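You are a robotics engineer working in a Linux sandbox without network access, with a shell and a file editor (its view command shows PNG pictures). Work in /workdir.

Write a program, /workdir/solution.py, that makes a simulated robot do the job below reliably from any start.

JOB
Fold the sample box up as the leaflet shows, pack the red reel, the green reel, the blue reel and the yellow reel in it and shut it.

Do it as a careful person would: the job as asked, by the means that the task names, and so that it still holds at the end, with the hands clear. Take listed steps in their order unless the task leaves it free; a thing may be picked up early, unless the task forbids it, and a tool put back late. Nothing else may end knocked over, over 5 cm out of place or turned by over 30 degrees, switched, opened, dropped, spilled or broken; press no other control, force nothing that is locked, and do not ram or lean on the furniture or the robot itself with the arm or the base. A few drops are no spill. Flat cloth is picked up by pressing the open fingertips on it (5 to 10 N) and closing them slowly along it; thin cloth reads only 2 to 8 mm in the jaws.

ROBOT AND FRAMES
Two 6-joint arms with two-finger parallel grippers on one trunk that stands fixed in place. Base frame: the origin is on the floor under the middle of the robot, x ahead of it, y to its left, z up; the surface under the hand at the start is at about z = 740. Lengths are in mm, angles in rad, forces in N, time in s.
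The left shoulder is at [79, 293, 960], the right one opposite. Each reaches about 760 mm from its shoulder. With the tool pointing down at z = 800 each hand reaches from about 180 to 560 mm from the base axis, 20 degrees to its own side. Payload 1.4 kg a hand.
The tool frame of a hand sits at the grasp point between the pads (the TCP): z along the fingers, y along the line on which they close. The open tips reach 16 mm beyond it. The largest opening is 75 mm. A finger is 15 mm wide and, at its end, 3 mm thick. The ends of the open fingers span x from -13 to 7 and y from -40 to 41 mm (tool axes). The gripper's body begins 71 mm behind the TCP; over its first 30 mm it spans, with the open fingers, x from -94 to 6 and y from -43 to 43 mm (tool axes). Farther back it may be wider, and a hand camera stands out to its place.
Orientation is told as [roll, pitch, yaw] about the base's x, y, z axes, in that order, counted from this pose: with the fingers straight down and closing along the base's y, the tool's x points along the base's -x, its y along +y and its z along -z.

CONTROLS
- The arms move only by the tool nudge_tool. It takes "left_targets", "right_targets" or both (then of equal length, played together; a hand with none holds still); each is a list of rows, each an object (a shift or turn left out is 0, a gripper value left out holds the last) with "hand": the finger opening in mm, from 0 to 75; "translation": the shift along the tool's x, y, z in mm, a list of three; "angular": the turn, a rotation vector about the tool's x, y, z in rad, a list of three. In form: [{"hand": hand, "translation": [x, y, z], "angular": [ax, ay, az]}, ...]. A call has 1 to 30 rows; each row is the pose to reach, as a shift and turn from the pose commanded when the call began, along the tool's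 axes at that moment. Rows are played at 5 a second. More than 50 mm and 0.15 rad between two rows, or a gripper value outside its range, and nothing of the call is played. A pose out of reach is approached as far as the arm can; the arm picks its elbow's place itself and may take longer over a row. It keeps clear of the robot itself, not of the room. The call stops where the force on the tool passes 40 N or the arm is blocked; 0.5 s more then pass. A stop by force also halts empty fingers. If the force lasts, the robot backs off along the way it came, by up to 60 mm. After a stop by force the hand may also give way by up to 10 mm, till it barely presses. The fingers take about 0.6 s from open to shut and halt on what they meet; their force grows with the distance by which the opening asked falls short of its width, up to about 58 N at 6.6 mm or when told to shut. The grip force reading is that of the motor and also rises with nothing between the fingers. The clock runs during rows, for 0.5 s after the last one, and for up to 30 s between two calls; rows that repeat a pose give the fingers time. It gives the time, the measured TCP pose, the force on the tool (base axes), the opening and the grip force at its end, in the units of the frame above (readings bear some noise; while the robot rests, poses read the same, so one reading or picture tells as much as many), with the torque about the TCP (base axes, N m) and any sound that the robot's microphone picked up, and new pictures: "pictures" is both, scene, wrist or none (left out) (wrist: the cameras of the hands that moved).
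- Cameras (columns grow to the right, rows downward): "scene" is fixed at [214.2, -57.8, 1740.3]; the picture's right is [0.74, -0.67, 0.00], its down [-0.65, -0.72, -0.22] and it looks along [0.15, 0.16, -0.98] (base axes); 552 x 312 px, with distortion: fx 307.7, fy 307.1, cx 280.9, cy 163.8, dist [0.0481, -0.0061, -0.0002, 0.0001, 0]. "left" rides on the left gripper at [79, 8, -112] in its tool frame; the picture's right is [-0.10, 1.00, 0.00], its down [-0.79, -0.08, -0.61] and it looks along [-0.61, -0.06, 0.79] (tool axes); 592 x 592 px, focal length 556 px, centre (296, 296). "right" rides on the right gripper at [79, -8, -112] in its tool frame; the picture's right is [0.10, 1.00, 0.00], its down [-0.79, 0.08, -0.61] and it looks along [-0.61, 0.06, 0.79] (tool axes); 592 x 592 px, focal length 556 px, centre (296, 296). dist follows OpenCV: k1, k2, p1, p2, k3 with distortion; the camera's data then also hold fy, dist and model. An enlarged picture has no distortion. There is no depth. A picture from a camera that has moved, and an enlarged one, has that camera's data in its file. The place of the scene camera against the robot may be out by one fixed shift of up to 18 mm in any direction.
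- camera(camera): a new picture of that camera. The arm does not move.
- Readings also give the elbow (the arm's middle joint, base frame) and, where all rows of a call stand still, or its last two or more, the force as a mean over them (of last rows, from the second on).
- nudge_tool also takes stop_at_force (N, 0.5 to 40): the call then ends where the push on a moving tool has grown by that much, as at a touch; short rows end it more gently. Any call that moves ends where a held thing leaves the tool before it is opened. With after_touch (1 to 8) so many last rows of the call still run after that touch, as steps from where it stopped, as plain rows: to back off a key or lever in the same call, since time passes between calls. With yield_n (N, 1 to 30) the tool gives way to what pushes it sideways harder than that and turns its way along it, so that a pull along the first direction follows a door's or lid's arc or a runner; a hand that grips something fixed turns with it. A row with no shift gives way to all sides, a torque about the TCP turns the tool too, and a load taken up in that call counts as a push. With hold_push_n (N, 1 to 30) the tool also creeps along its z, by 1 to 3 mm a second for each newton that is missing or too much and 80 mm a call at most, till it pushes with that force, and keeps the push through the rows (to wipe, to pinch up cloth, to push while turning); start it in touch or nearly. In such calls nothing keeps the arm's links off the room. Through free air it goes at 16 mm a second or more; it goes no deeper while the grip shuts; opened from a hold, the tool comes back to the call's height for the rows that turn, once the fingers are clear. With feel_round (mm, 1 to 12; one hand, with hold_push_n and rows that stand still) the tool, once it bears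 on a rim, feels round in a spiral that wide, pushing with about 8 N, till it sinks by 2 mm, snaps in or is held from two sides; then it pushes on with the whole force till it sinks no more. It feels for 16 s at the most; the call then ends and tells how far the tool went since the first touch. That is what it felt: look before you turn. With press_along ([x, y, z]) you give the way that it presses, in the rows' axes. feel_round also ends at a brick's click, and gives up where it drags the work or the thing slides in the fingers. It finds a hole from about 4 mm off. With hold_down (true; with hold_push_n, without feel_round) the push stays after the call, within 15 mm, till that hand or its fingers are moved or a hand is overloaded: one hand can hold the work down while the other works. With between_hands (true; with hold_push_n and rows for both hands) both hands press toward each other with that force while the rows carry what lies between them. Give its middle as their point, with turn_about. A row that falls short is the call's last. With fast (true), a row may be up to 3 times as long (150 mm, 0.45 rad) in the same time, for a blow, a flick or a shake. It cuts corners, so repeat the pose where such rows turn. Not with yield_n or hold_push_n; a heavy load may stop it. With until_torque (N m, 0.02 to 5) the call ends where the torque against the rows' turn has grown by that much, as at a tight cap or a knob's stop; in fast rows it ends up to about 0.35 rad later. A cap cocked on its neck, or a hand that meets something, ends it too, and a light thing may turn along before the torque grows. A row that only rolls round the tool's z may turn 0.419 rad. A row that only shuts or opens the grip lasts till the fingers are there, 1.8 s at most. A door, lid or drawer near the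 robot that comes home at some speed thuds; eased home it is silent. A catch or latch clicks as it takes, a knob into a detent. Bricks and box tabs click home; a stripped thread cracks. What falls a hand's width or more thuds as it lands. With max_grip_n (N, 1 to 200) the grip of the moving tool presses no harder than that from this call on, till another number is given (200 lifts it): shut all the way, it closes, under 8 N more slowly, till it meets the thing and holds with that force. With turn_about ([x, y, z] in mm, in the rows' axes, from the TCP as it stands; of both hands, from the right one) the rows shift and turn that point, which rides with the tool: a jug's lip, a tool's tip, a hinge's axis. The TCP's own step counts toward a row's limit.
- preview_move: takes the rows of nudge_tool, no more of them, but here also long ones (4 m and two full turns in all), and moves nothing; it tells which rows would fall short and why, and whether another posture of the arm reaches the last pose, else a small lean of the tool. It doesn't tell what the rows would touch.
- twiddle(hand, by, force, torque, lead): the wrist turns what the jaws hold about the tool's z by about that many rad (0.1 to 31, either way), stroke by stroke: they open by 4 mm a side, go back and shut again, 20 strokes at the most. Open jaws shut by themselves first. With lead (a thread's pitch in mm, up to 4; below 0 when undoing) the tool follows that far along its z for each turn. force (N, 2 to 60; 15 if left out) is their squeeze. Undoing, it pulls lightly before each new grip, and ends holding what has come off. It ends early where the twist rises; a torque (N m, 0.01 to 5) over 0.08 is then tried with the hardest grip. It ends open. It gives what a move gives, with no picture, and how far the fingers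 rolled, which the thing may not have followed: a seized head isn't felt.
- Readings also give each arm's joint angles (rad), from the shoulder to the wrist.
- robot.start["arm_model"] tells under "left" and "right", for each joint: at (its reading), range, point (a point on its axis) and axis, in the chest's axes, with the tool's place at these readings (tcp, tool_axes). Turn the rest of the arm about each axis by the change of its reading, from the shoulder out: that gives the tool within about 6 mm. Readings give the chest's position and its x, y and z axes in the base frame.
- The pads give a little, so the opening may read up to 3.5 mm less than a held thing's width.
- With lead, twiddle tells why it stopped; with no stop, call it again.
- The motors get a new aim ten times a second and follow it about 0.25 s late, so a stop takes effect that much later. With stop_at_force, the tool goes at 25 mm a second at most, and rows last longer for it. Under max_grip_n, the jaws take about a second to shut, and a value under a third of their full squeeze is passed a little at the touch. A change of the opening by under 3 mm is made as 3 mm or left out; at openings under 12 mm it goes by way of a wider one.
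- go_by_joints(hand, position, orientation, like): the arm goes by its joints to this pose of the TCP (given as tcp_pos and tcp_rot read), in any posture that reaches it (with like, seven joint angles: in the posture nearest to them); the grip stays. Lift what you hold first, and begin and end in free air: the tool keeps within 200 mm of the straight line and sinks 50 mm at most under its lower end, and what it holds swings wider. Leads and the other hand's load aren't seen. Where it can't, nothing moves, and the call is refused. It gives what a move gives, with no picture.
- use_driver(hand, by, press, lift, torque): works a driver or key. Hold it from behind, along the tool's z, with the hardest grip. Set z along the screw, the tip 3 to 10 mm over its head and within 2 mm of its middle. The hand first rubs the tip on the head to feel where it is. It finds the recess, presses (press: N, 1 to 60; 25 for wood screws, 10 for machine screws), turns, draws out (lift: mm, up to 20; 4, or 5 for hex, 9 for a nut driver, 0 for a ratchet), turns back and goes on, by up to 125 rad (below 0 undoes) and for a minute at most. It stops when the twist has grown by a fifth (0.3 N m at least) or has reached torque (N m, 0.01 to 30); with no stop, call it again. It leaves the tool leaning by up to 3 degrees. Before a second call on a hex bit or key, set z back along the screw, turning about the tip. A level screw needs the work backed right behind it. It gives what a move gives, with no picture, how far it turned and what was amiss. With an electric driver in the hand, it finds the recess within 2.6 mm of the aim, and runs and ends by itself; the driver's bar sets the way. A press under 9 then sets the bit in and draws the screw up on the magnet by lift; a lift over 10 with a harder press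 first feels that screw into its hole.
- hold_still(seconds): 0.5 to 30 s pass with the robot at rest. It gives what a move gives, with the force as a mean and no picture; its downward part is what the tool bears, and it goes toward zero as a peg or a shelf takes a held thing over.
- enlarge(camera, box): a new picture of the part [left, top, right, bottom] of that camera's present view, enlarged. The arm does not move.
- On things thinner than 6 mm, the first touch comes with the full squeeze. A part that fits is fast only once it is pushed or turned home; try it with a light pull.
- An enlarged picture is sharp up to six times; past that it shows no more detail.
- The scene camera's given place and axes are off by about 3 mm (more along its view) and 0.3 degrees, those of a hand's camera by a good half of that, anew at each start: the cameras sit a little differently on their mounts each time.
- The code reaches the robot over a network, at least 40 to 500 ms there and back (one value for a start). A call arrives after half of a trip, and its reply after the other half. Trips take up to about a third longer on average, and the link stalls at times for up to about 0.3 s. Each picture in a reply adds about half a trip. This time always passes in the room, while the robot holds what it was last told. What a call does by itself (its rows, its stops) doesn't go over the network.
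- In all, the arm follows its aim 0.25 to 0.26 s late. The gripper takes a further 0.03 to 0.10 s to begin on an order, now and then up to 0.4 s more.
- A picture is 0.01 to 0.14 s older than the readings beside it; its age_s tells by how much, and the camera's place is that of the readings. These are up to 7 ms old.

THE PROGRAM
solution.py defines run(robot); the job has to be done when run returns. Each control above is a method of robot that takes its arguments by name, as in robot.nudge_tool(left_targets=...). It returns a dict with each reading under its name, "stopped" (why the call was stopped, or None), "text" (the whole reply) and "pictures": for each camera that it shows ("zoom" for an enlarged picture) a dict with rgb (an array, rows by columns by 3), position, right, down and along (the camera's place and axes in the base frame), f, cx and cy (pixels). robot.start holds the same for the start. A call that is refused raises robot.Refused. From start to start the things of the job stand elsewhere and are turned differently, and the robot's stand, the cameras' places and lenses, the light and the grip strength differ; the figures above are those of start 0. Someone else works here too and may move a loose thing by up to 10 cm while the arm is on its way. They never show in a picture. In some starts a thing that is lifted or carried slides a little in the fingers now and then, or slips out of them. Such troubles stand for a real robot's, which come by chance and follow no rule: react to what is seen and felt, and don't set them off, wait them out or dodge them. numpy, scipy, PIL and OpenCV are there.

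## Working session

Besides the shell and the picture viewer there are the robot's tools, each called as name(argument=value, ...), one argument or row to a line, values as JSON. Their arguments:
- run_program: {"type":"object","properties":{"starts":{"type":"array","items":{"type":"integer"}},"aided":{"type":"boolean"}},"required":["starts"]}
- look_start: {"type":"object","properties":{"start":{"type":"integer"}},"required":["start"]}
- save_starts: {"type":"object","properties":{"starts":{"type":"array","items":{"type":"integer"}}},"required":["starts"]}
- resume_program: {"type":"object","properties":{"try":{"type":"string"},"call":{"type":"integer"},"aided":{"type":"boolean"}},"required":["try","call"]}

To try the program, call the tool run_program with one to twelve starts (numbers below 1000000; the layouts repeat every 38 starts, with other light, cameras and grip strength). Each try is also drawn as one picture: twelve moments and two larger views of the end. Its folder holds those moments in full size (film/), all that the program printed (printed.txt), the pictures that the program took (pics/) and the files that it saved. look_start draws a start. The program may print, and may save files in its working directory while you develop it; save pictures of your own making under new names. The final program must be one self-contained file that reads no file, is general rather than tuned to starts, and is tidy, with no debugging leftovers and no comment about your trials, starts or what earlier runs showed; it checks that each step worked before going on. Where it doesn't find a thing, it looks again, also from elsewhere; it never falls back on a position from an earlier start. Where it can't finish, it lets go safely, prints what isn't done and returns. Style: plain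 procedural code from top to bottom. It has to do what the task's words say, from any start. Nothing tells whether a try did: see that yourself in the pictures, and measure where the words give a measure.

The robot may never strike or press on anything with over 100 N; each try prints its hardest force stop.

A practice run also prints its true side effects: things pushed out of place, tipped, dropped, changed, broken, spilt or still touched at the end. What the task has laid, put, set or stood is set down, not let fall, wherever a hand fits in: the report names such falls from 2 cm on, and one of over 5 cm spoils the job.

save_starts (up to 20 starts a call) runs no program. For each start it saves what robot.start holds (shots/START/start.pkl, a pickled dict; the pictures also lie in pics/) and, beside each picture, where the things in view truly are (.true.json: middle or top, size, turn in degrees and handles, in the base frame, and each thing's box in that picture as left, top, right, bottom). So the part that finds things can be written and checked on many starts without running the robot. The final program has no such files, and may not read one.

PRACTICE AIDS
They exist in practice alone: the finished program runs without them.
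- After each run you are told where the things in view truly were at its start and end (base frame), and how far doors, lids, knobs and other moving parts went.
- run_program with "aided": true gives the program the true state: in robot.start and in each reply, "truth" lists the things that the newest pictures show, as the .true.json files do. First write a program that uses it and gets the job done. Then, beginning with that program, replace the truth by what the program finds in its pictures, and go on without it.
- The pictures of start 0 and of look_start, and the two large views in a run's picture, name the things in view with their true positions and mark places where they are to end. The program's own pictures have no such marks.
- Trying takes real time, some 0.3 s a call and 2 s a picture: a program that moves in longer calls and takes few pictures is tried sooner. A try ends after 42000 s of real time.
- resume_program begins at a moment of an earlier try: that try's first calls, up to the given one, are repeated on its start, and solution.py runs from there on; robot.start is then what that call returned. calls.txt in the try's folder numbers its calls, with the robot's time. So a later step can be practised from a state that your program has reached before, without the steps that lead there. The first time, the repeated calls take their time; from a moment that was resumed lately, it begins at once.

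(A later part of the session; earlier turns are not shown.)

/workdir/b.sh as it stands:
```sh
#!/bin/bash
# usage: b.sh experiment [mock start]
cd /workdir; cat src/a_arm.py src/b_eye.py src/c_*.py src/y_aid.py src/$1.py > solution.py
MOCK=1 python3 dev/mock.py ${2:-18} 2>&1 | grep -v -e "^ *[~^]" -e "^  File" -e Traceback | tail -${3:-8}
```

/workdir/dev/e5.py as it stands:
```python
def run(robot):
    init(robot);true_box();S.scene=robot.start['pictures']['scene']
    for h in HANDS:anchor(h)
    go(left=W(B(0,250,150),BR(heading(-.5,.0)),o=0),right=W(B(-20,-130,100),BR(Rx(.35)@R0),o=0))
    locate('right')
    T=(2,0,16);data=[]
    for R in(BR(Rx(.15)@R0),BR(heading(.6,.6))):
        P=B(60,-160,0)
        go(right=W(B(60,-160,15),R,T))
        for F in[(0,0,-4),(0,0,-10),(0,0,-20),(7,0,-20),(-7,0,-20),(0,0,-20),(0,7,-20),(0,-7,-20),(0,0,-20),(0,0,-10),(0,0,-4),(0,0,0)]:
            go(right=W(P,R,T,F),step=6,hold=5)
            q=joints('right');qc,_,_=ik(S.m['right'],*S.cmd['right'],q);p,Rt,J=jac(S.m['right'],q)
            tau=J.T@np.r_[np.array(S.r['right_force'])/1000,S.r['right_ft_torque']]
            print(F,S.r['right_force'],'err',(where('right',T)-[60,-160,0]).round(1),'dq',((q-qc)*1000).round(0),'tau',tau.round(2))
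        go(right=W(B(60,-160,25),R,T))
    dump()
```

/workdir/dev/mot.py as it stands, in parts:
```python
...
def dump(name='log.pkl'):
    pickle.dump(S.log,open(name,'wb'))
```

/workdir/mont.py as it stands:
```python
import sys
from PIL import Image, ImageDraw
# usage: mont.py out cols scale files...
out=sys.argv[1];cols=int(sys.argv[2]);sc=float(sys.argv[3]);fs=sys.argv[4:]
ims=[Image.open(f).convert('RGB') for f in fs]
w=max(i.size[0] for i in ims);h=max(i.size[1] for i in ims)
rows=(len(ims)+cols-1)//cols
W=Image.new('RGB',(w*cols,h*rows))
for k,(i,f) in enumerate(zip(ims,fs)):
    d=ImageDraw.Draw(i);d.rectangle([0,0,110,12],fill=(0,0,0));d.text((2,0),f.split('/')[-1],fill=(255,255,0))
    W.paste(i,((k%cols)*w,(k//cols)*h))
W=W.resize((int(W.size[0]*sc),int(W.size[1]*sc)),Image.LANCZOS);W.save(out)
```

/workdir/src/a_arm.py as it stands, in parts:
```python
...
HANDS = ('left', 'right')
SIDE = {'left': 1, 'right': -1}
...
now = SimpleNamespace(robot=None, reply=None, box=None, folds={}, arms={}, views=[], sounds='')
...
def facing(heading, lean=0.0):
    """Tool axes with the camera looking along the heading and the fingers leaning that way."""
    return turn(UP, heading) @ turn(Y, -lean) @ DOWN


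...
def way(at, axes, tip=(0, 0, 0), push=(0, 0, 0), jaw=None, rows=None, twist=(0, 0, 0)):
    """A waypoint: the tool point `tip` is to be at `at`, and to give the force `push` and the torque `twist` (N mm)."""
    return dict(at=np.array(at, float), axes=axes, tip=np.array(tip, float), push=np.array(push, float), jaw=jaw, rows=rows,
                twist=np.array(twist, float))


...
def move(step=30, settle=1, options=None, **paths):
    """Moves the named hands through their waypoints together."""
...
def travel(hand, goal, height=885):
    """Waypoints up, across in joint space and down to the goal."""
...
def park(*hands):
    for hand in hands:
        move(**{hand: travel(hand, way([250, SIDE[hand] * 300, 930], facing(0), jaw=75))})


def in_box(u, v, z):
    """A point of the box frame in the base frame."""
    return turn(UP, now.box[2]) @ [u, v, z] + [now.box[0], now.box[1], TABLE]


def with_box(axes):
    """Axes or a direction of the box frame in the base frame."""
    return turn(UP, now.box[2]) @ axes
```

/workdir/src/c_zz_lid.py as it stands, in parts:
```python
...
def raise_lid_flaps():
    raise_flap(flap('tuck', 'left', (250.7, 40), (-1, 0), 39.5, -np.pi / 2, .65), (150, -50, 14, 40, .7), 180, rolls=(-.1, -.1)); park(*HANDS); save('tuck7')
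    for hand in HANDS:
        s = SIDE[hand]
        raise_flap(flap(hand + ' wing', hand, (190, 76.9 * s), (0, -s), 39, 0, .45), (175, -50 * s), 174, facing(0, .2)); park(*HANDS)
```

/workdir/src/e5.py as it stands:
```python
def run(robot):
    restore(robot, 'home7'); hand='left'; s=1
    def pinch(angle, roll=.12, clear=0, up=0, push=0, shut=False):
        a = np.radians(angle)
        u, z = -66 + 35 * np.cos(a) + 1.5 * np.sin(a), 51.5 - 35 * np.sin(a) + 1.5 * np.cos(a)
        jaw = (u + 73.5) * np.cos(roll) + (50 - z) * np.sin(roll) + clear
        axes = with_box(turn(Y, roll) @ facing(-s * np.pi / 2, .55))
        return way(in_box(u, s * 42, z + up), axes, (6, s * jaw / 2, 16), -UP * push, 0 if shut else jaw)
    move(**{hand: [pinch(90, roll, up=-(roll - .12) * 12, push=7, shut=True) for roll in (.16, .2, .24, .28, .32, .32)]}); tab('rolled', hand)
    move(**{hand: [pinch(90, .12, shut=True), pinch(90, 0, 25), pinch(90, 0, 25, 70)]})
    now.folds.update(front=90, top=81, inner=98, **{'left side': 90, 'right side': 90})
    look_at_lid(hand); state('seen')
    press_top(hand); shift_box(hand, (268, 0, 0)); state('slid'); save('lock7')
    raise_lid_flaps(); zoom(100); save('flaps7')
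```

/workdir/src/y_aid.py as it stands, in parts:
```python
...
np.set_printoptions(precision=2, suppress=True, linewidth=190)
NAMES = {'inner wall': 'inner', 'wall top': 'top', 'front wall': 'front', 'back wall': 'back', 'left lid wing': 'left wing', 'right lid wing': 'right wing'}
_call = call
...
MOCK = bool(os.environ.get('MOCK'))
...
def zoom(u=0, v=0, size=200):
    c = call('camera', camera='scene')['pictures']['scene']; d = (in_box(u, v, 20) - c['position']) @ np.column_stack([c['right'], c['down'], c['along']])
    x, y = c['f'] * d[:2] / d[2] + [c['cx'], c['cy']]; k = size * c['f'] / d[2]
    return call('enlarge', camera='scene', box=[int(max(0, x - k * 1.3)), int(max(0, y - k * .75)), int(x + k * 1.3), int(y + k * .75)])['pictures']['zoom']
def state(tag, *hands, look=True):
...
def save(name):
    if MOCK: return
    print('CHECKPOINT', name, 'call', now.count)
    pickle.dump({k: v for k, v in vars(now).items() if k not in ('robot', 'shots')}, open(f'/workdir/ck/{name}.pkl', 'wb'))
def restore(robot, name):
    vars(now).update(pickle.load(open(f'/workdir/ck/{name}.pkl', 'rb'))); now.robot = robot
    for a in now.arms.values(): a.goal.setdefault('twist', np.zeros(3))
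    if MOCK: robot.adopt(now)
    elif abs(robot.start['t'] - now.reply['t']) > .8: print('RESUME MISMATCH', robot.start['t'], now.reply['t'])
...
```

resume_program(
  try="075_start7",
  call=255,
  aided=true,
)

```text
start 7: the program crashed; ended at 582 s after 28 calls; force stops 0; side effects: none; picture: runs/077_start7/film.png
truly, at the start (base frame, mm): sample box middle [306.0, -21.0, 741.0], turned -90.0 degrees; reel middle [336.0, 304.0, 754.0], turned 93.0 degrees; sample box inside top [307.0, -21.0, 743.0], turned -90.0 degrees; reel middle [246.0, 299.0, 754.0], turned 93.0 degrees; reel middle [303.0, -382.0, 754.0], turned -19.0 degrees; reel middle [332.0, -297.0, 754.0], turned -19.0 degrees; sample box left side middle [305.0, 85.0, 741.0], turned to -0.0 degrees (shut 90.0, open 0.0); sample box right back ear middle [401.0, -126.0, 741.0], turned to 0.0 degrees (shut 90.0, open 0.0); sample box right side middle [306.0, -126.0, 741.0], turned to -0.0 degrees (shut 90.0, open 0.0); sample box left back ear middle [400.0, 85.0, 741.0], turned to 0.0 degrees (shut 90.0, open 0.0); sample box left front ear middle [207.0, 84.0, 741.0], turned to -0.0 degrees (shut 90.0, open 0.0); sample box back wall middle [401.0, -20.0, 741.0], turned to -0.0 degrees (shut 90.0, open 0.0); sample box right lid wing middle [495.0, -115.0, 741.0], turned to 0.0 degrees (shut 90.0, open 0.0); sample box right front ear middle [209.0, -127.0, 741.0], turned to -0.0 degrees (shut 90.0, open 0.0); sample box front wall middle [210.0, -21.0, 741.0], turned to -0.0 degrees (shut 90.0, open 0.0); second sample tray middle [318.0, -340.0, 746.0], turned -19.0 degrees
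truly, at the end (base frame, mm): sample box middle [264.0, 0.0, 742.0], turned -89.0 degrees; reel middle [336.0, 304.0, 754.0], turned 93.0 degrees; sample box inside top [265.0, 0.0, 743.0], turned -89.0 degrees; reel middle [246.0, 299.0, 754.0], turned 93.0 degrees; reel middle [303.0, -382.0, 754.0], turned -19.0 degrees; reel middle [332.0, -297.0, 754.0], turned -19.0 degrees; sample box lid flap middle [534.0, 3.0, 749.0], turned to 21.6 degrees (shut 90.0, open 0.0); sample box left lid wing middle [451.0, 97.0, 742.0], turned to 0.1 degrees (shut 90.0, open 0.0); sample box lid middle [450.0, 2.0, 741.0], turned to 0.0 degrees (shut 90.0, open 0.0); sample box right lid wing middle [454.0, -93.0, 742.0], turned to 0.1 degrees (shut 90.0, open 0.0); sample box back wall middle [359.0, 1.0, 742.0], turned to -0.0 degrees (shut 90.0, open 0.0); sample box left back ear middle [329.0, 55.0, 766.0], turned to 94.8 degrees (shut 90.0, open 0.0); second sample tray middle [318.0, -340.0, 746.0], turned -19.0 degrees; sample box right back ear middle [330.0, -54.0, 766.0], turned to 94.5 degrees (shut 90.0, open 0.0); sample box left side middle [262.0, 81.0, 766.0], turned to 89.2 degrees (shut 90.0, open 0.0); sample box right side middle [265.0, -82.0, 766.0], turned to 89.8 degrees (shut 90.0, open 0.0)
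truly, parts that move: sample box left side turns from 90 (shut) to 0 (open) degrees: -0 at the start, -0 to 89.2 on the way, 89.2 at the end; sample box right back ear turns from 90 (shut) to 0 (open) degrees: 0 at the start, 0 to 94.7 on the way, 94.5 at the end; sample box right side turns from 90 (shut) to 0 (open) degrees: -0 at the start, -0 to 89.8 on the way, 89.8 at the end; sample box left back ear turns from 90 (shut) to 0 (open) degrees: 0 at the start, 0 to 95 on the way, 94.8 at the end; sample box left front ear turns from 90 (shut) to 0 (open) degrees: -0 at the start, -0 to 90 on the way, 89.6 at the end; sample box back wall turns from 90 (shut) to 0 (open) degrees: -0 at the start, -0.1 to -0 on the way, -0 at the end; sample box right lid wing turns from 90 (shut) to 0 (open) degrees: 0 at the start, 0 to 0.1 on the way, 0.1 at the end; sample box right front ear turns from 90 (shut) to 0 (open) degrees: -0 at the start, -0 to -0 on the way, -0 at the end
   TEXT 256 ['heard: click, click']
rolled #257 l e[13,-3,2] F[-5,1,9] o14.1 g24 | 388,-21,741 y0 t0 inner=100 lfe=90 top=80 heard: click, click
      f/t/i 90.5 80.2 100.3 tab [-65.4   3.1]
  . match left 168 176
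  . box [381.7 -24.1] 0.8
seen #261 | 377,-20,742 y1 t0  
  . match left 150 175
  . box [270.4  -2.7] 0.6
slid #273 | 266,1,742 y1 t0 top=87 
CHECKPOINT lock7 call 273
  . match left 87 98
  . box [272.7  -1.9] 0.5
rolled #280 l e[5,1,-2] F[5,-3,21] o58.9 g7 | 266,1,742 y1 t0 lf=49 
now #282 | 264,0,742 y1 t0 lf=22 
  . match left 38 56
Traceback (most recent call last):
  File "solution.py", line 989, in run
    raise_lid_flaps(); zoom(100); save('flaps7')
    ~~~~~~~~~~~~~~~^^
  File "solution.py", line 863, in raise_lid_flaps
    raise_flap(flap('tuck', 'left', (250.7, 40), (-1, 0), 39.5, -np.pi / 2, .65), (150, -50, 14, 40, .7), 180, rolls=(-.1, -.1)); park(*HANDS); save('tuck7')
    ~~~~~~~~~~^^^^^^^^^^^^^^^^^^^^^^^^^^^^^^^^^^^^^^^^^^^^^^^^^^^^^^^^^^^^^^^^^^^^^^^^^^^^^^^^^^^^^^^^^^^^^^^^^^^^^^^^^^^^^^^^^^
  File "solution.py", line 652, in raise_flap
    relocate(hand, flat_panels())
    ~~~~~~~~^^^^^^^^^^^^^^^^^^^^^
  File "solution.py", line 515, in relocate
    raise Trouble('the box is not where it should be')
<run_path>.Trouble: the box is not where it should be
```

```bash
cd /workdir; cat runs/065_start7/printed.txt | cut -c1-170 | head -60; cat runs/075_start7/printed.txt | cut -c1-170; ls runs/077_start7/pics | tail -8
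```

```text
  . match left 160 169
  . box [311.1 -22.8] 0.2
rolled #44 l e[-7,5,-1] F[-2,3,28] o56.2 g8 | 306,-21,741 y0 t0 ls=47 
now #46 | 306,-21,742 y0 t0 ls=21 
  . match left 106 108
  . box [309.7 -22.9] 0.2
w [40. 56. 26.] [ 0.5 -1.2 -1.4] #73 l e[-1,-4,1] F[-4,3,5] o33.4 g0 | 306,-21,741 y0 t0 ls=134 
now #76 | 306,-21,742 y0 t0 ls=76 
  . match right 166 168
  . box [309.9 -23.6] -0.1
rolled #85 r e[-7,-6,-1] F[-3,-3,27] o55.5 g9 | 306,-22,741 y0 t0 rs=48 
now #87 | 306,-21,742 y0 t0 rs=21 
  . match right 105 106
  . box [305.6 -24.1] 0.2
w [ 40. -56.  26.] [ 0.1  0.9 -1.1] #114 r e[0,4,1] F[-1,-1,3] o33.1 g0 | 306,-21,741 y0 t0 rs=134 
now #117 | 306,-21,742 y0 t0 rs=76 
CHECKPOINT sides7 call 119
  . left front ear 66
now #127 | 306,-21,741 y0 t0 lfe=31 
squeezed #131 l e[0,-2,6] F[0,1,7] o7.2 g26 | 306,-21,741 y0 t0 lfe=172 ls=86 
now #133 | 306,-21,741 y0 t0 lfe=95 ls=76 
  . left back ear 60
now #139 | 306,-21,741 y0 t0 lbe=28 
squeezed #143 l e[-1,2,-2] F[4,-3,0] o8.0 g28 | 306,-21,741 y0 t0 lbe=172 ls=78 
now #145 | 306,-21,741 y0 t0 lbe=95 ls=76 
  . right front ear 66
now #156 | 307,-21,741 y0 t0  
squeezed #159 r e[-1,3,1] F[-4,-2,3] o35.7 g0 | 307,-21,741 y0 t0 rs=88 
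now #161 | 307,-21,741 y0 t0 rs=76 
  . right back ear 60
now #167 | 307,-21,741 y0 t0 rbe=29 rfe=59 
squeezed #171 r e[-1,-1,-2] F[3,2,-1] o8.0 g27 | 307,-21,741 y0 t0 rbe=172 
now #173 | 307,-21,741 y0 t0 rbe=95 
CHECKPOINT ears7 call 176
grip #180 l e[-2,1,-4] F[-1,0,2] o1.9 g57 | 307,-21,741 y1 t0  
tip #183 l e[-4,4,-6] F[1,-3,2] o2.3 g57 | 392,-17,808 y-1 t66 front=65 ls=85 rfe=77 rs=65 
now #186 | 381,-22,742 y0 t0 front=31 ls=77 rfe=59 
put #187 | 381,-22,742 y0 t0  
held #192 l e[-2,-1,2] F[-2,2,17] o1.9 g57 | 381,-18,741 y0 t0 ls=92 
CHECKPOINT held7 call 192
w [-71. -46.  79.] [ 1.2 -0.5 -0.4] #207 r e[0,1,2] F[-6,0,0] o40.3 g1 | 381,-19,741 y1 t0 front=84 inner=6 
w [-49. -46.  73.] [ 3.   0.1 -3.3] #215 r e[-3,0,2] F[-2,1,4] o40.3 g2 | 381,-19,741 y1 t0 front=91 inner=13 top=19 
CHECKPOINT half7 call 215
w [-43. -46.  65.] [ 3.3  0.5 -4.3] #219 r e[2,0,0] F[-6,-2,5] o40.3 g1 | 381,-19,741 y1 t0 rs=69 top=45 
w [-40. -46.  56.] [ 2.7  0.7 -4.7] #223 r e[3,0,3] F[-4,-1,6] o40.3 g2 | 381,-19,741 y1 t0 rs=77 top=60 
w [-39. -46.  46.] [ 2.2  1.8 -7.2] #227 r e[5,2,2] F[0,-3,11] o29.6 g1 | 381,-19,741 y1 t0 inner=27 rs=87 top=68 
w [-42. -46.  37.] [ 0.8  0.9 -6.1] #231 r e[14,2,-2] F[2,0,5] o17.9 g0 | 381,-19,741 y1 t0 inner=48 top=71 
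w [-48. -46.  29.] [-3.  -0.7 -2.1] #235 r e[11,1,2] F[1,0,3] o14.8 g0 | 381,-19,741 y1 t0 front=89 inner=58 top=73 
w [-55. -46.  23.] [-5.1 -1.4 -0.4] #239 r e[8,1,-2] F[2,3,0] o14.4 g0 | 381,-19,741 y0 t0 inner=80 top=78 
w [-65. -46.  20.] [-7.1 -1.8  0.9] #243 r e[10,2,-1] F[4,3,-1] o14.4 g0 | 381,-19,741 y0 t0 top=74 
home #244 r e[10,2,-1] F[4,3,-1] o14.4 g0 | 381,-19,741 y0 t0  
off #246 | 381,-19,741 y0 t0 inner=53 rs=76 top=44 
free #248 | 381,-18,742 y1 t0 ls=77 
CHECKPOINT rolled7 call 252
w [-71. -46.  79.] [ 1.3 -0.7 -0. ] #207 r e[-1,0,1] F[-5,0,1] o40.3 g1 | 381,-19,741 y1 t0 front=84 inner=6 
w [-61. -46.  79.] [ 1.5 -0.3 -1. ] #211 r e[-1,0,1] F[-6,0,1] o40.3 g1 | 381,-19,741 y1 t0 front=91 top=6 
w [-47. -46.  70.] [ 3.3  1.2 -4.7] #217 r e[1,0,1] F[-5,-2,5] o40.3 g2 | 381,-19,741 y1 t0 inner=13 top=32 
w [-41. -46.  55.] [ 2.3  1.6 -5.4] #223 r e[3,1,3] F[-5,-3,6] o40.3 g2 | 381,-19,741 y1 t0 rs=77 top=62 
w [-39. -46.  38.] [ 0.9  2.3 -7.6] #229 r e[13,3,-4] F[3,0,5] o14.8 g0 | 381,-19,741 y1 t0 inner=48 rs=87 top=70 
stay #231 r e[1,-1,-5] F[-5,0,4] o14.8 g0 | 381,-19,741 y1 t0 inner=51 
      f/t/i 89.6 71.4 51.2 tab [-25.4  26.4]
free #233 r e[2,-2,-5] F[-2,0,3] o14.8 g0 | 384,-18,741 y-1 t0 front=86 ls=89 top=75 
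      f/t/i 86.4 74.6 49.7 tab [-27.4  27.3]
CHECKPOINT half7 call 233
over #235 l e[-2,2,-2] F[0,1,1] o56.6 g0 r e[2,-2,-6] F[-3,0,3] o14.8 g0 | 384,-18,741 y-1 t0  
      f/t/i 86.5 74.9 49.7 tab [-27.5  27. ]
took #237 l e[0,1,-3] F[0,0,5] o49.4 g1 r e[1,-3,-7] F[-1,1,0] o14.8 g0 | 381,-18,741 y-1 t0 inner=47 top=82 
      f/t/i 87.0 82.3 47.0 tab [-29.3  22.6]
alone #239 l e[0,1,-3] F[1,-1,4] o49.4 g0 | 381,-18,741 y-1 t0  
      f/t/i 87.0 82.5 47.0 tab [-29.3  22.4]
arc 50 #244 l e[0,2,-1] F[-2,1,5] o35.3 g1 | 375,-17,741 y0 t0 front=89 rs=89 top=88 
      f/t/i 89.2 87.9 46.1 tab [-31.   17.3]
arc 68 #248 l e[1,1,-1] F[2,0,6] o24.7 g1 | 376,-17,741 y0 t0 inner=57 top=98 
      f/t/i 90.5 97.6 57.1 tab [-44.6   5.4]
arc 80 #251 l e[4,1,1] F[3,1,7] o21.3 g17 | 377,-17,741 y0 t0 inner=70 top=90 
      f/t/i 90.5 89.7 69.9 tab [-48.3   4.8]
pinched #253 l e[1,1,2] F[-1,2,5] o10.6 g22 | 377,-17,741 y0 t0 top=70 
      f/t/i 90.5 70.2 109.8 tab [-65.3   4.2]
CHECKPOINT home7 call 255
roll 0.20 #257 l e[7,-3,2] F[-5,1,9] o11.4 g28 | 381,-20,741 y0 t0 inner=106 lfe=90 top=75 
      f/t/i 90.5 74.7 105.5 tab [-65.3   3.7]
   TEXT 258 ['heard: click, click']
roll 0.28 #259 l e[8,-2,2] F[-4,1,9] o13.3 g24 | 382,-20,741 y0 t0 inner=100 top=80 
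      f/t/i 90.5 80.3 100.1 tab [-65.3   3.1]
roll 0.36 #261 l e[12,-3,3] F[-4,2,10] o15.2 g26 | 387,-21,741 y0 t0  
      f/t/i 90.5 81.2 99.3 tab [-65.4   3. ]
off #263 | 374,-19,742 y1 t0 inner=98 
      f/t/i 89.5 81.1 98.0 tab [-64.2   3.1]
318_left.json
318_left.png
323_scene.json
323_scene.png
325_scene.json
325_scene.png
326_left.json
326_left.png
```

```bash
cd /workdir; python3 - <<'EOF'
s=open('/workdir/src/y_aid.py').read()
s=s.replace("'right lid wing': 'right wing'}","'right lid wing': 'right wing', 'lid flap': 'tuck'}")
s+='''
_relocate = relocate
def relocate(*a, **k):
    try: _relocate(*a, **k)
    except Trouble: print('  . no match')
'''
open('/workdir/src/y_aid.py','w').write(s)
open('/workdir/src/e5.py','w').write('''def run(robot):
    restore(robot, 'lock7')
    raise_lid_flaps(); zoom(100); save('flaps7')
''')
EOF
./b.sh e5 7 20
```

```text
mock ok 126 calls
```

resume_program(
  try="077_start7",
  call=273,
  aided=true,
)

```text
start 7: the program ran to its end; ended at 798 s after 146 calls; force stops 0; side effects: none; picture: runs/078_start7/film.png
truly, at the start (base frame, mm): sample box middle [306.0, -21.0, 741.0], turned -90.0 degrees; reel middle [336.0, 304.0, 754.0], turned 93.0 degrees; sample box inside top [307.0, -21.0, 743.0], turned -90.0 degrees; reel middle [246.0, 299.0, 754.0], turned 93.0 degrees; reel middle [303.0, -382.0, 754.0], turned -19.0 degrees; reel middle [332.0, -297.0, 754.0], turned -19.0 degrees; sample box left side middle [305.0, 85.0, 741.0], turned to -0.0 degrees (shut 90.0, open 0.0); sample box right back ear middle [401.0, -126.0, 741.0], turned to 0.0 degrees (shut 90.0, open 0.0); sample box right side middle [306.0, -126.0, 741.0], turned to -0.0 degrees (shut 90.0, open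 0.0); sample box left back ear middle [400.0, 85.0, 741.0], turned to 0.0 degrees (shut 90.0, open 0.0); sample box left front ear middle [207.0, 84.0, 741.0], turned to -0.0 degrees (shut 90.0, open 0.0); sample box back wall middle [401.0, -20.0, 741.0], turned to -0.0 degrees (shut 90.0, open 0.0); sample box right lid wing middle [495.0, -115.0, 741.0], turned to 0.0 degrees (shut 90.0, open 0.0); sample box right front ear middle [209.0, -127.0, 741.0], turned to -0.0 degrees (shut 90.0, open 0.0); sample box front wall middle [210.0, -21.0, 741.0], turned to -0.0 degrees (shut 90.0, open 0.0); second sample tray middle [318.0, -340.0, 746.0], turned -19.0 degrees
truly, at the end (base frame, mm): sample box middle [266.0, 1.0, 742.0], turned -89.0 degrees; reel middle [336.0, 304.0, 754.0], turned 93.0 degrees; sample box inside top [268.0, 2.0, 743.0], turned -89.0 degrees; reel middle [246.0, 299.0, 754.0], turned 93.0 degrees; reel middle [303.0, -382.0, 754.0], turned -19.0 degrees; reel middle [332.0, -297.0, 754.0], turned -19.0 degrees; first sample tray middle [291.0, 301.0, 746.0], turned 93.0 degrees; second sample tray middle [318.0, -340.0, 746.0], turned -19.0 degrees; sample box right side middle [268.0, -80.0, 766.0], turned to 89.7 degrees (shut 90.0, open 0.0); sample box left side middle [265.0, 83.0, 766.0], turned to 89.1 degrees (shut 90.0, open 0.0); sample box right back ear middle [333.0, -52.0, 766.0], turned to 94.5 degrees (shut 90.0, open 0.0); sample box left back ear middle [331.0, 58.0, 766.0], turned to 94.8 degrees (shut 90.0, open 0.0); sample box wall top middle [198.0, 0.0, 790.0], turned to 87.2 degrees (shut 90.0, open 0.0); sample box inner wall middle [201.0, 0.0, 766.0], turned to 91.9 degrees (shut 90.0, open 0.0); sample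 box front wall middle [194.0, 0.0, 766.0], turned to 89.4 degrees (shut 90.0, open 0.0); sample box right lid wing middle [457.0, -89.0, 748.0], turned to 22.0 degrees (shut 90.0, open 0.0)
truly, parts that move: sample box left side turns from 90 (shut) to 0 (open) degrees: -0 at the start, -0 to 89.2 on the way, 89.1 at the end; sample box right back ear turns from 90 (shut) to 0 (open) degrees: 0 at the start, 0 to 94.7 on the way, 94.5 at the end; sample box right side turns from 90 (shut) to 0 (open) degrees: -0 at the start, -0 to 89.8 on the way, 89.7 at the end; sample box left back ear turns from 90 (shut) to 0 (open) degrees: 0 at the start, 0 to 95 on the way, 94.8 at the end; sample box left front ear turns from 90 (shut) to 0 (open) degrees: -0 at the start, -0 to 90 on the way, 89.6 at the end; sample box back wall turns from 90 (shut) to 0 (open) degrees: -0 at the start, -0.1 to -0 on the way, -0 at the end; sample box right lid wing turns from 90 (shut) to 0 (open) degrees: 0 at the start, 0 to 47.9 on the way, 22 at the end; sample box right front ear turns from 90 (shut) to 0 (open) degrees: -0 at the start, -0 to -0 on the way, -0 at the end
  . match left 83 98
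  . box [273.   -2.5] 0.5
rolled #280 l e[6,2,-2] F[4,-3,20] o60.0 g7 | 267,1,742 y1 t0 tuck=52 
now #282 | 265,0,742 y1 t0 tuck=24 
  . match left 36 53
  . no match
w [222.  40.   3.] [-0.5  0.5 -3.7] #315 l e[-1,-2,1] F[-2,0,7] o33.4 g0 | 265,0,742 y1 t0 tuck=172 
now #318 | 266,1,742 y1 t0 tuck=100 
CHECKPOINT tuck7 call 320
  . no match
rolled #327 l e[-5,-17,-10] F[-2,0,25] o14.4 g0 | 266,3,742 y1 t0 lw=2 
now #329 | 266,4,742 y1 t0  
  . no match
w [190.  49.   6.] [-0.7  0.2 -0.4] #365 l e[-3,1,-2] F[-2,2,0] o31.9 g0 | 266,4,742 y1 t0  
now #368 | 266,4,742 y1 t0  
  . no match
rolled #377 r e[-6,2,-1] F[-1,-2,28] o54.0 g9 | 266,2,742 y1 t0 rw=48 
now #379 | 266,2,742 y1 t0 rw=21 
  . no match
w [190. -49.   6.] [-0.4 -0.3  0. ] #412 r e[0,0,-1] F[-3,-2,0] o33.1 g0 | 266,2,742 y1 t0  
now #415 | 266,1,742 y1 t0  
CHECKPOINT flaps7 call 419
```

```bash
cd /workdir; ls runs/078_start7/pics | grep png | tr '\n' ' '; python3 mont.py pics/a.png 3 0.7 $(ls runs/078_start7/pics/*_{left,right}.png | sort | tail -6)
```

```text
318_scene.png 320_left.png 325_scene.png 327_scene.png 328_left.png 361_scene.png 364_scene.png 368_left.png 373_scene.png 375_scene.png 376_left.png 412_scene.png 415_scene.png 419_right.png 424_scene.png 426_scene.png 427_right.png 460_scene.png 463_scene.png 466_scene.png 467_zoom.png 
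```

View /workdir/pics/a.png

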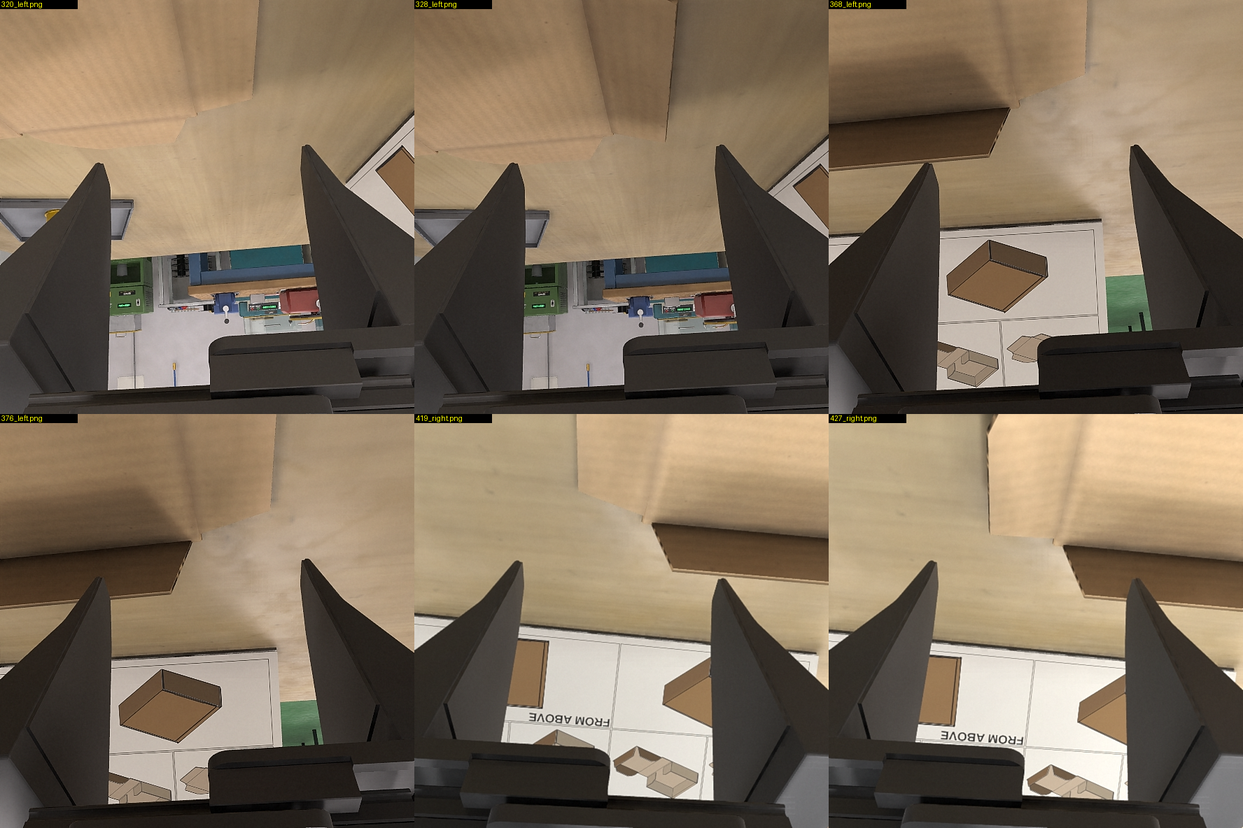

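```bash
cd /workdir; cat >> src/y_aid.py <<'EOF'
_shoot = shoot
def shoot(hand):
    v = _shoot(hand)
    if not MOCK:
        now.shots.append(dict(view=v, arms=pickle.loads(pickle.dumps(now.arms)), box=now.box, folds=dict(now.folds), truth=now.truth, count=now.count))
        pickle.dump(now.shots, open('views.pkl', 'wb'))
    return v
EOF
cat > src/e6.py <<'EOF'
def run(robot):
    restore(robot, 'flaps7')
    for hand in HANDS:
        s = SIDE[hand]
        for u, v, z, h, l in (-40, 0, 130, 0, -.1), (-20, 40, 100, 0, -.2), (90, 0, 120, 0, 0), (130, 50, 90, 0, 0), (170, 70, 70, 0, .1), (20, 80, 110, -1.5, 0), (180, 80, 100, -1.5, .1):
            move(settle=2, **{hand: travel(hand, way(in_box(u, s * v, z), with_box(facing(s * h, l)), jaw=75), 850)}); shoot(hand)
        park(hand)
    state('end')
EOF
./b.sh e6 7 20
```

```text
mock ok 30 calls
```

resume_program(
  try="078_start7",
  call=419,
  aided=true,
)

```text
start 7: the program ran to its end; ended at 854 s after 31 calls; force stops 0; side effects: none; picture: runs/079_start7/film.png
truly, at the start (base frame, mm): sample box middle [306.0, -21.0, 741.0], turned -90.0 degrees; reel middle [336.0, 304.0, 754.0], turned 93.0 degrees; sample box inside top [307.0, -21.0, 743.0], turned -90.0 degrees; reel middle [246.0, 299.0, 754.0], turned 93.0 degrees; reel middle [303.0, -382.0, 754.0], turned -19.0 degrees; reel middle [332.0, -297.0, 754.0], turned -19.0 degrees; sample box left side middle [305.0, 85.0, 741.0], turned to -0.0 degrees (shut 90.0, open 0.0); sample box right back ear middle [401.0, -126.0, 741.0], turned to 0.0 degrees (shut 90.0, open 0.0); sample box right side middle [306.0, -126.0, 741.0], turned to -0.0 degrees (shut 90.0, open 0.0); sample box left back ear middle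 [400.0, 85.0, 741.0], turned to 0.0 degrees (shut 90.0, open 0.0); sample box left front ear middle [207.0, 84.0, 741.0], turned to -0.0 degrees (shut 90.0, open 0.0); sample box back wall middle [401.0, -20.0, 741.0], turned to -0.0 degrees (shut 90.0, open 0.0); sample box right lid wing middle [495.0, -115.0, 741.0], turned to 0.0 degrees (shut 90.0, open 0.0); sample box right front ear middle [209.0, -127.0, 741.0], turned to -0.0 degrees (shut 90.0, open 0.0); sample box front wall middle [210.0, -21.0, 741.0], turned to -0.0 degrees (shut 90.0, open 0.0); second sample tray middle [318.0, -340.0, 746.0], turned -19.0 degrees
truly, at the end (base frame, mm): sample box middle [266.0, 1.0, 742.0], turned -89.0 degrees; reel middle [336.0, 304.0, 754.0], turned 93.0 degrees; sample box inside top [268.0, 2.0, 743.0], turned -89.0 degrees; reel middle [246.0, 299.0, 754.0], turned 93.0 degrees; reel middle [303.0, -382.0, 754.0], turned -19.0 degrees; reel middle [332.0, -297.0, 754.0], turned -19.0 degrees; first sample tray middle [291.0, 301.0, 746.0], turned 93.0 degrees; second sample tray middle [318.0, -340.0, 746.0], turned -19.0 degrees; sample box right side middle [268.0, -80.0, 766.0], turned to 89.7 degrees (shut 90.0, open 0.0); sample box left side middle [265.0, 83.0, 766.0], turned to 89.1 degrees (shut 90.0, open 0.0); sample box left back ear middle [331.0, 58.0, 766.0], turned to 94.8 degrees (shut 90.0, open 0.0); sample box right back ear middle [333.0, -52.0, 766.0], turned to 94.5 degrees (shut 90.0, open 0.0); sample box wall top middle [198.0, 0.0, 790.0], turned to 87.2 degrees (shut 90.0, open 0.0); sample box inner wall middle [201.0, 0.0, 766.0], turned to 91.9 degrees (shut 90.0, open 0.0); sample box front wall middle [194.0, 0.0, 766.0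], turned to 89.4 degrees (shut 90.0, open 0.0); sample box left lid wing middle [454.0, 100.0, 742.0], turned to 2.5 degrees (shut 90.0, open 0.0)
truly, parts that move: sample box left side turns from 90 (shut) to 0 (open) degrees: -0 at the start, -0 to 89.2 on the way, 89.1 at the end; sample box right back ear turns from 90 (shut) to 0 (open) degrees: 0 at the start, 0 to 94.6 on the way, 94.5 at the end; sample box right side turns from 90 (shut) to 0 (open) degrees: -0 at the start, -0 to 89.8 on the way, 89.7 at the end; sample box left back ear turns from 90 (shut) to 0 (open) degrees: 0 at the start, 0 to 94.8 on the way, 94.8 at the end; sample box left front ear turns from 90 (shut) to 0 (open) degrees: -0 at the start, -0 to 89.6 on the way, 89.6 at the end; sample box back wall turns from 90 (shut) to 0 (open) degrees: -0 at the start, -0.1 to -0 on the way, -0 at the end; sample box right lid wing turns from 90 (shut) to 0 (open) degrees: 0 at the start, 0 to 47.9 on the way, 22 at the end; sample box right front ear turns from 90 (shut) to 0 (open) degrees: -0 at the start, -0 to 89.6 on the way, 89.6 at the end
end #450 | 266,1,742 y1 t0 inner=92
```

```bash
cd /workdir; python3 mont.py pics/a.png 3 0.85 $(ls runs/079_start7/pics/*_left.png | sort | head -7) $(ls runs/079_start7/pics/*_right.png | sort | sed -n '1p;4p')
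```

```text
(no output)
```

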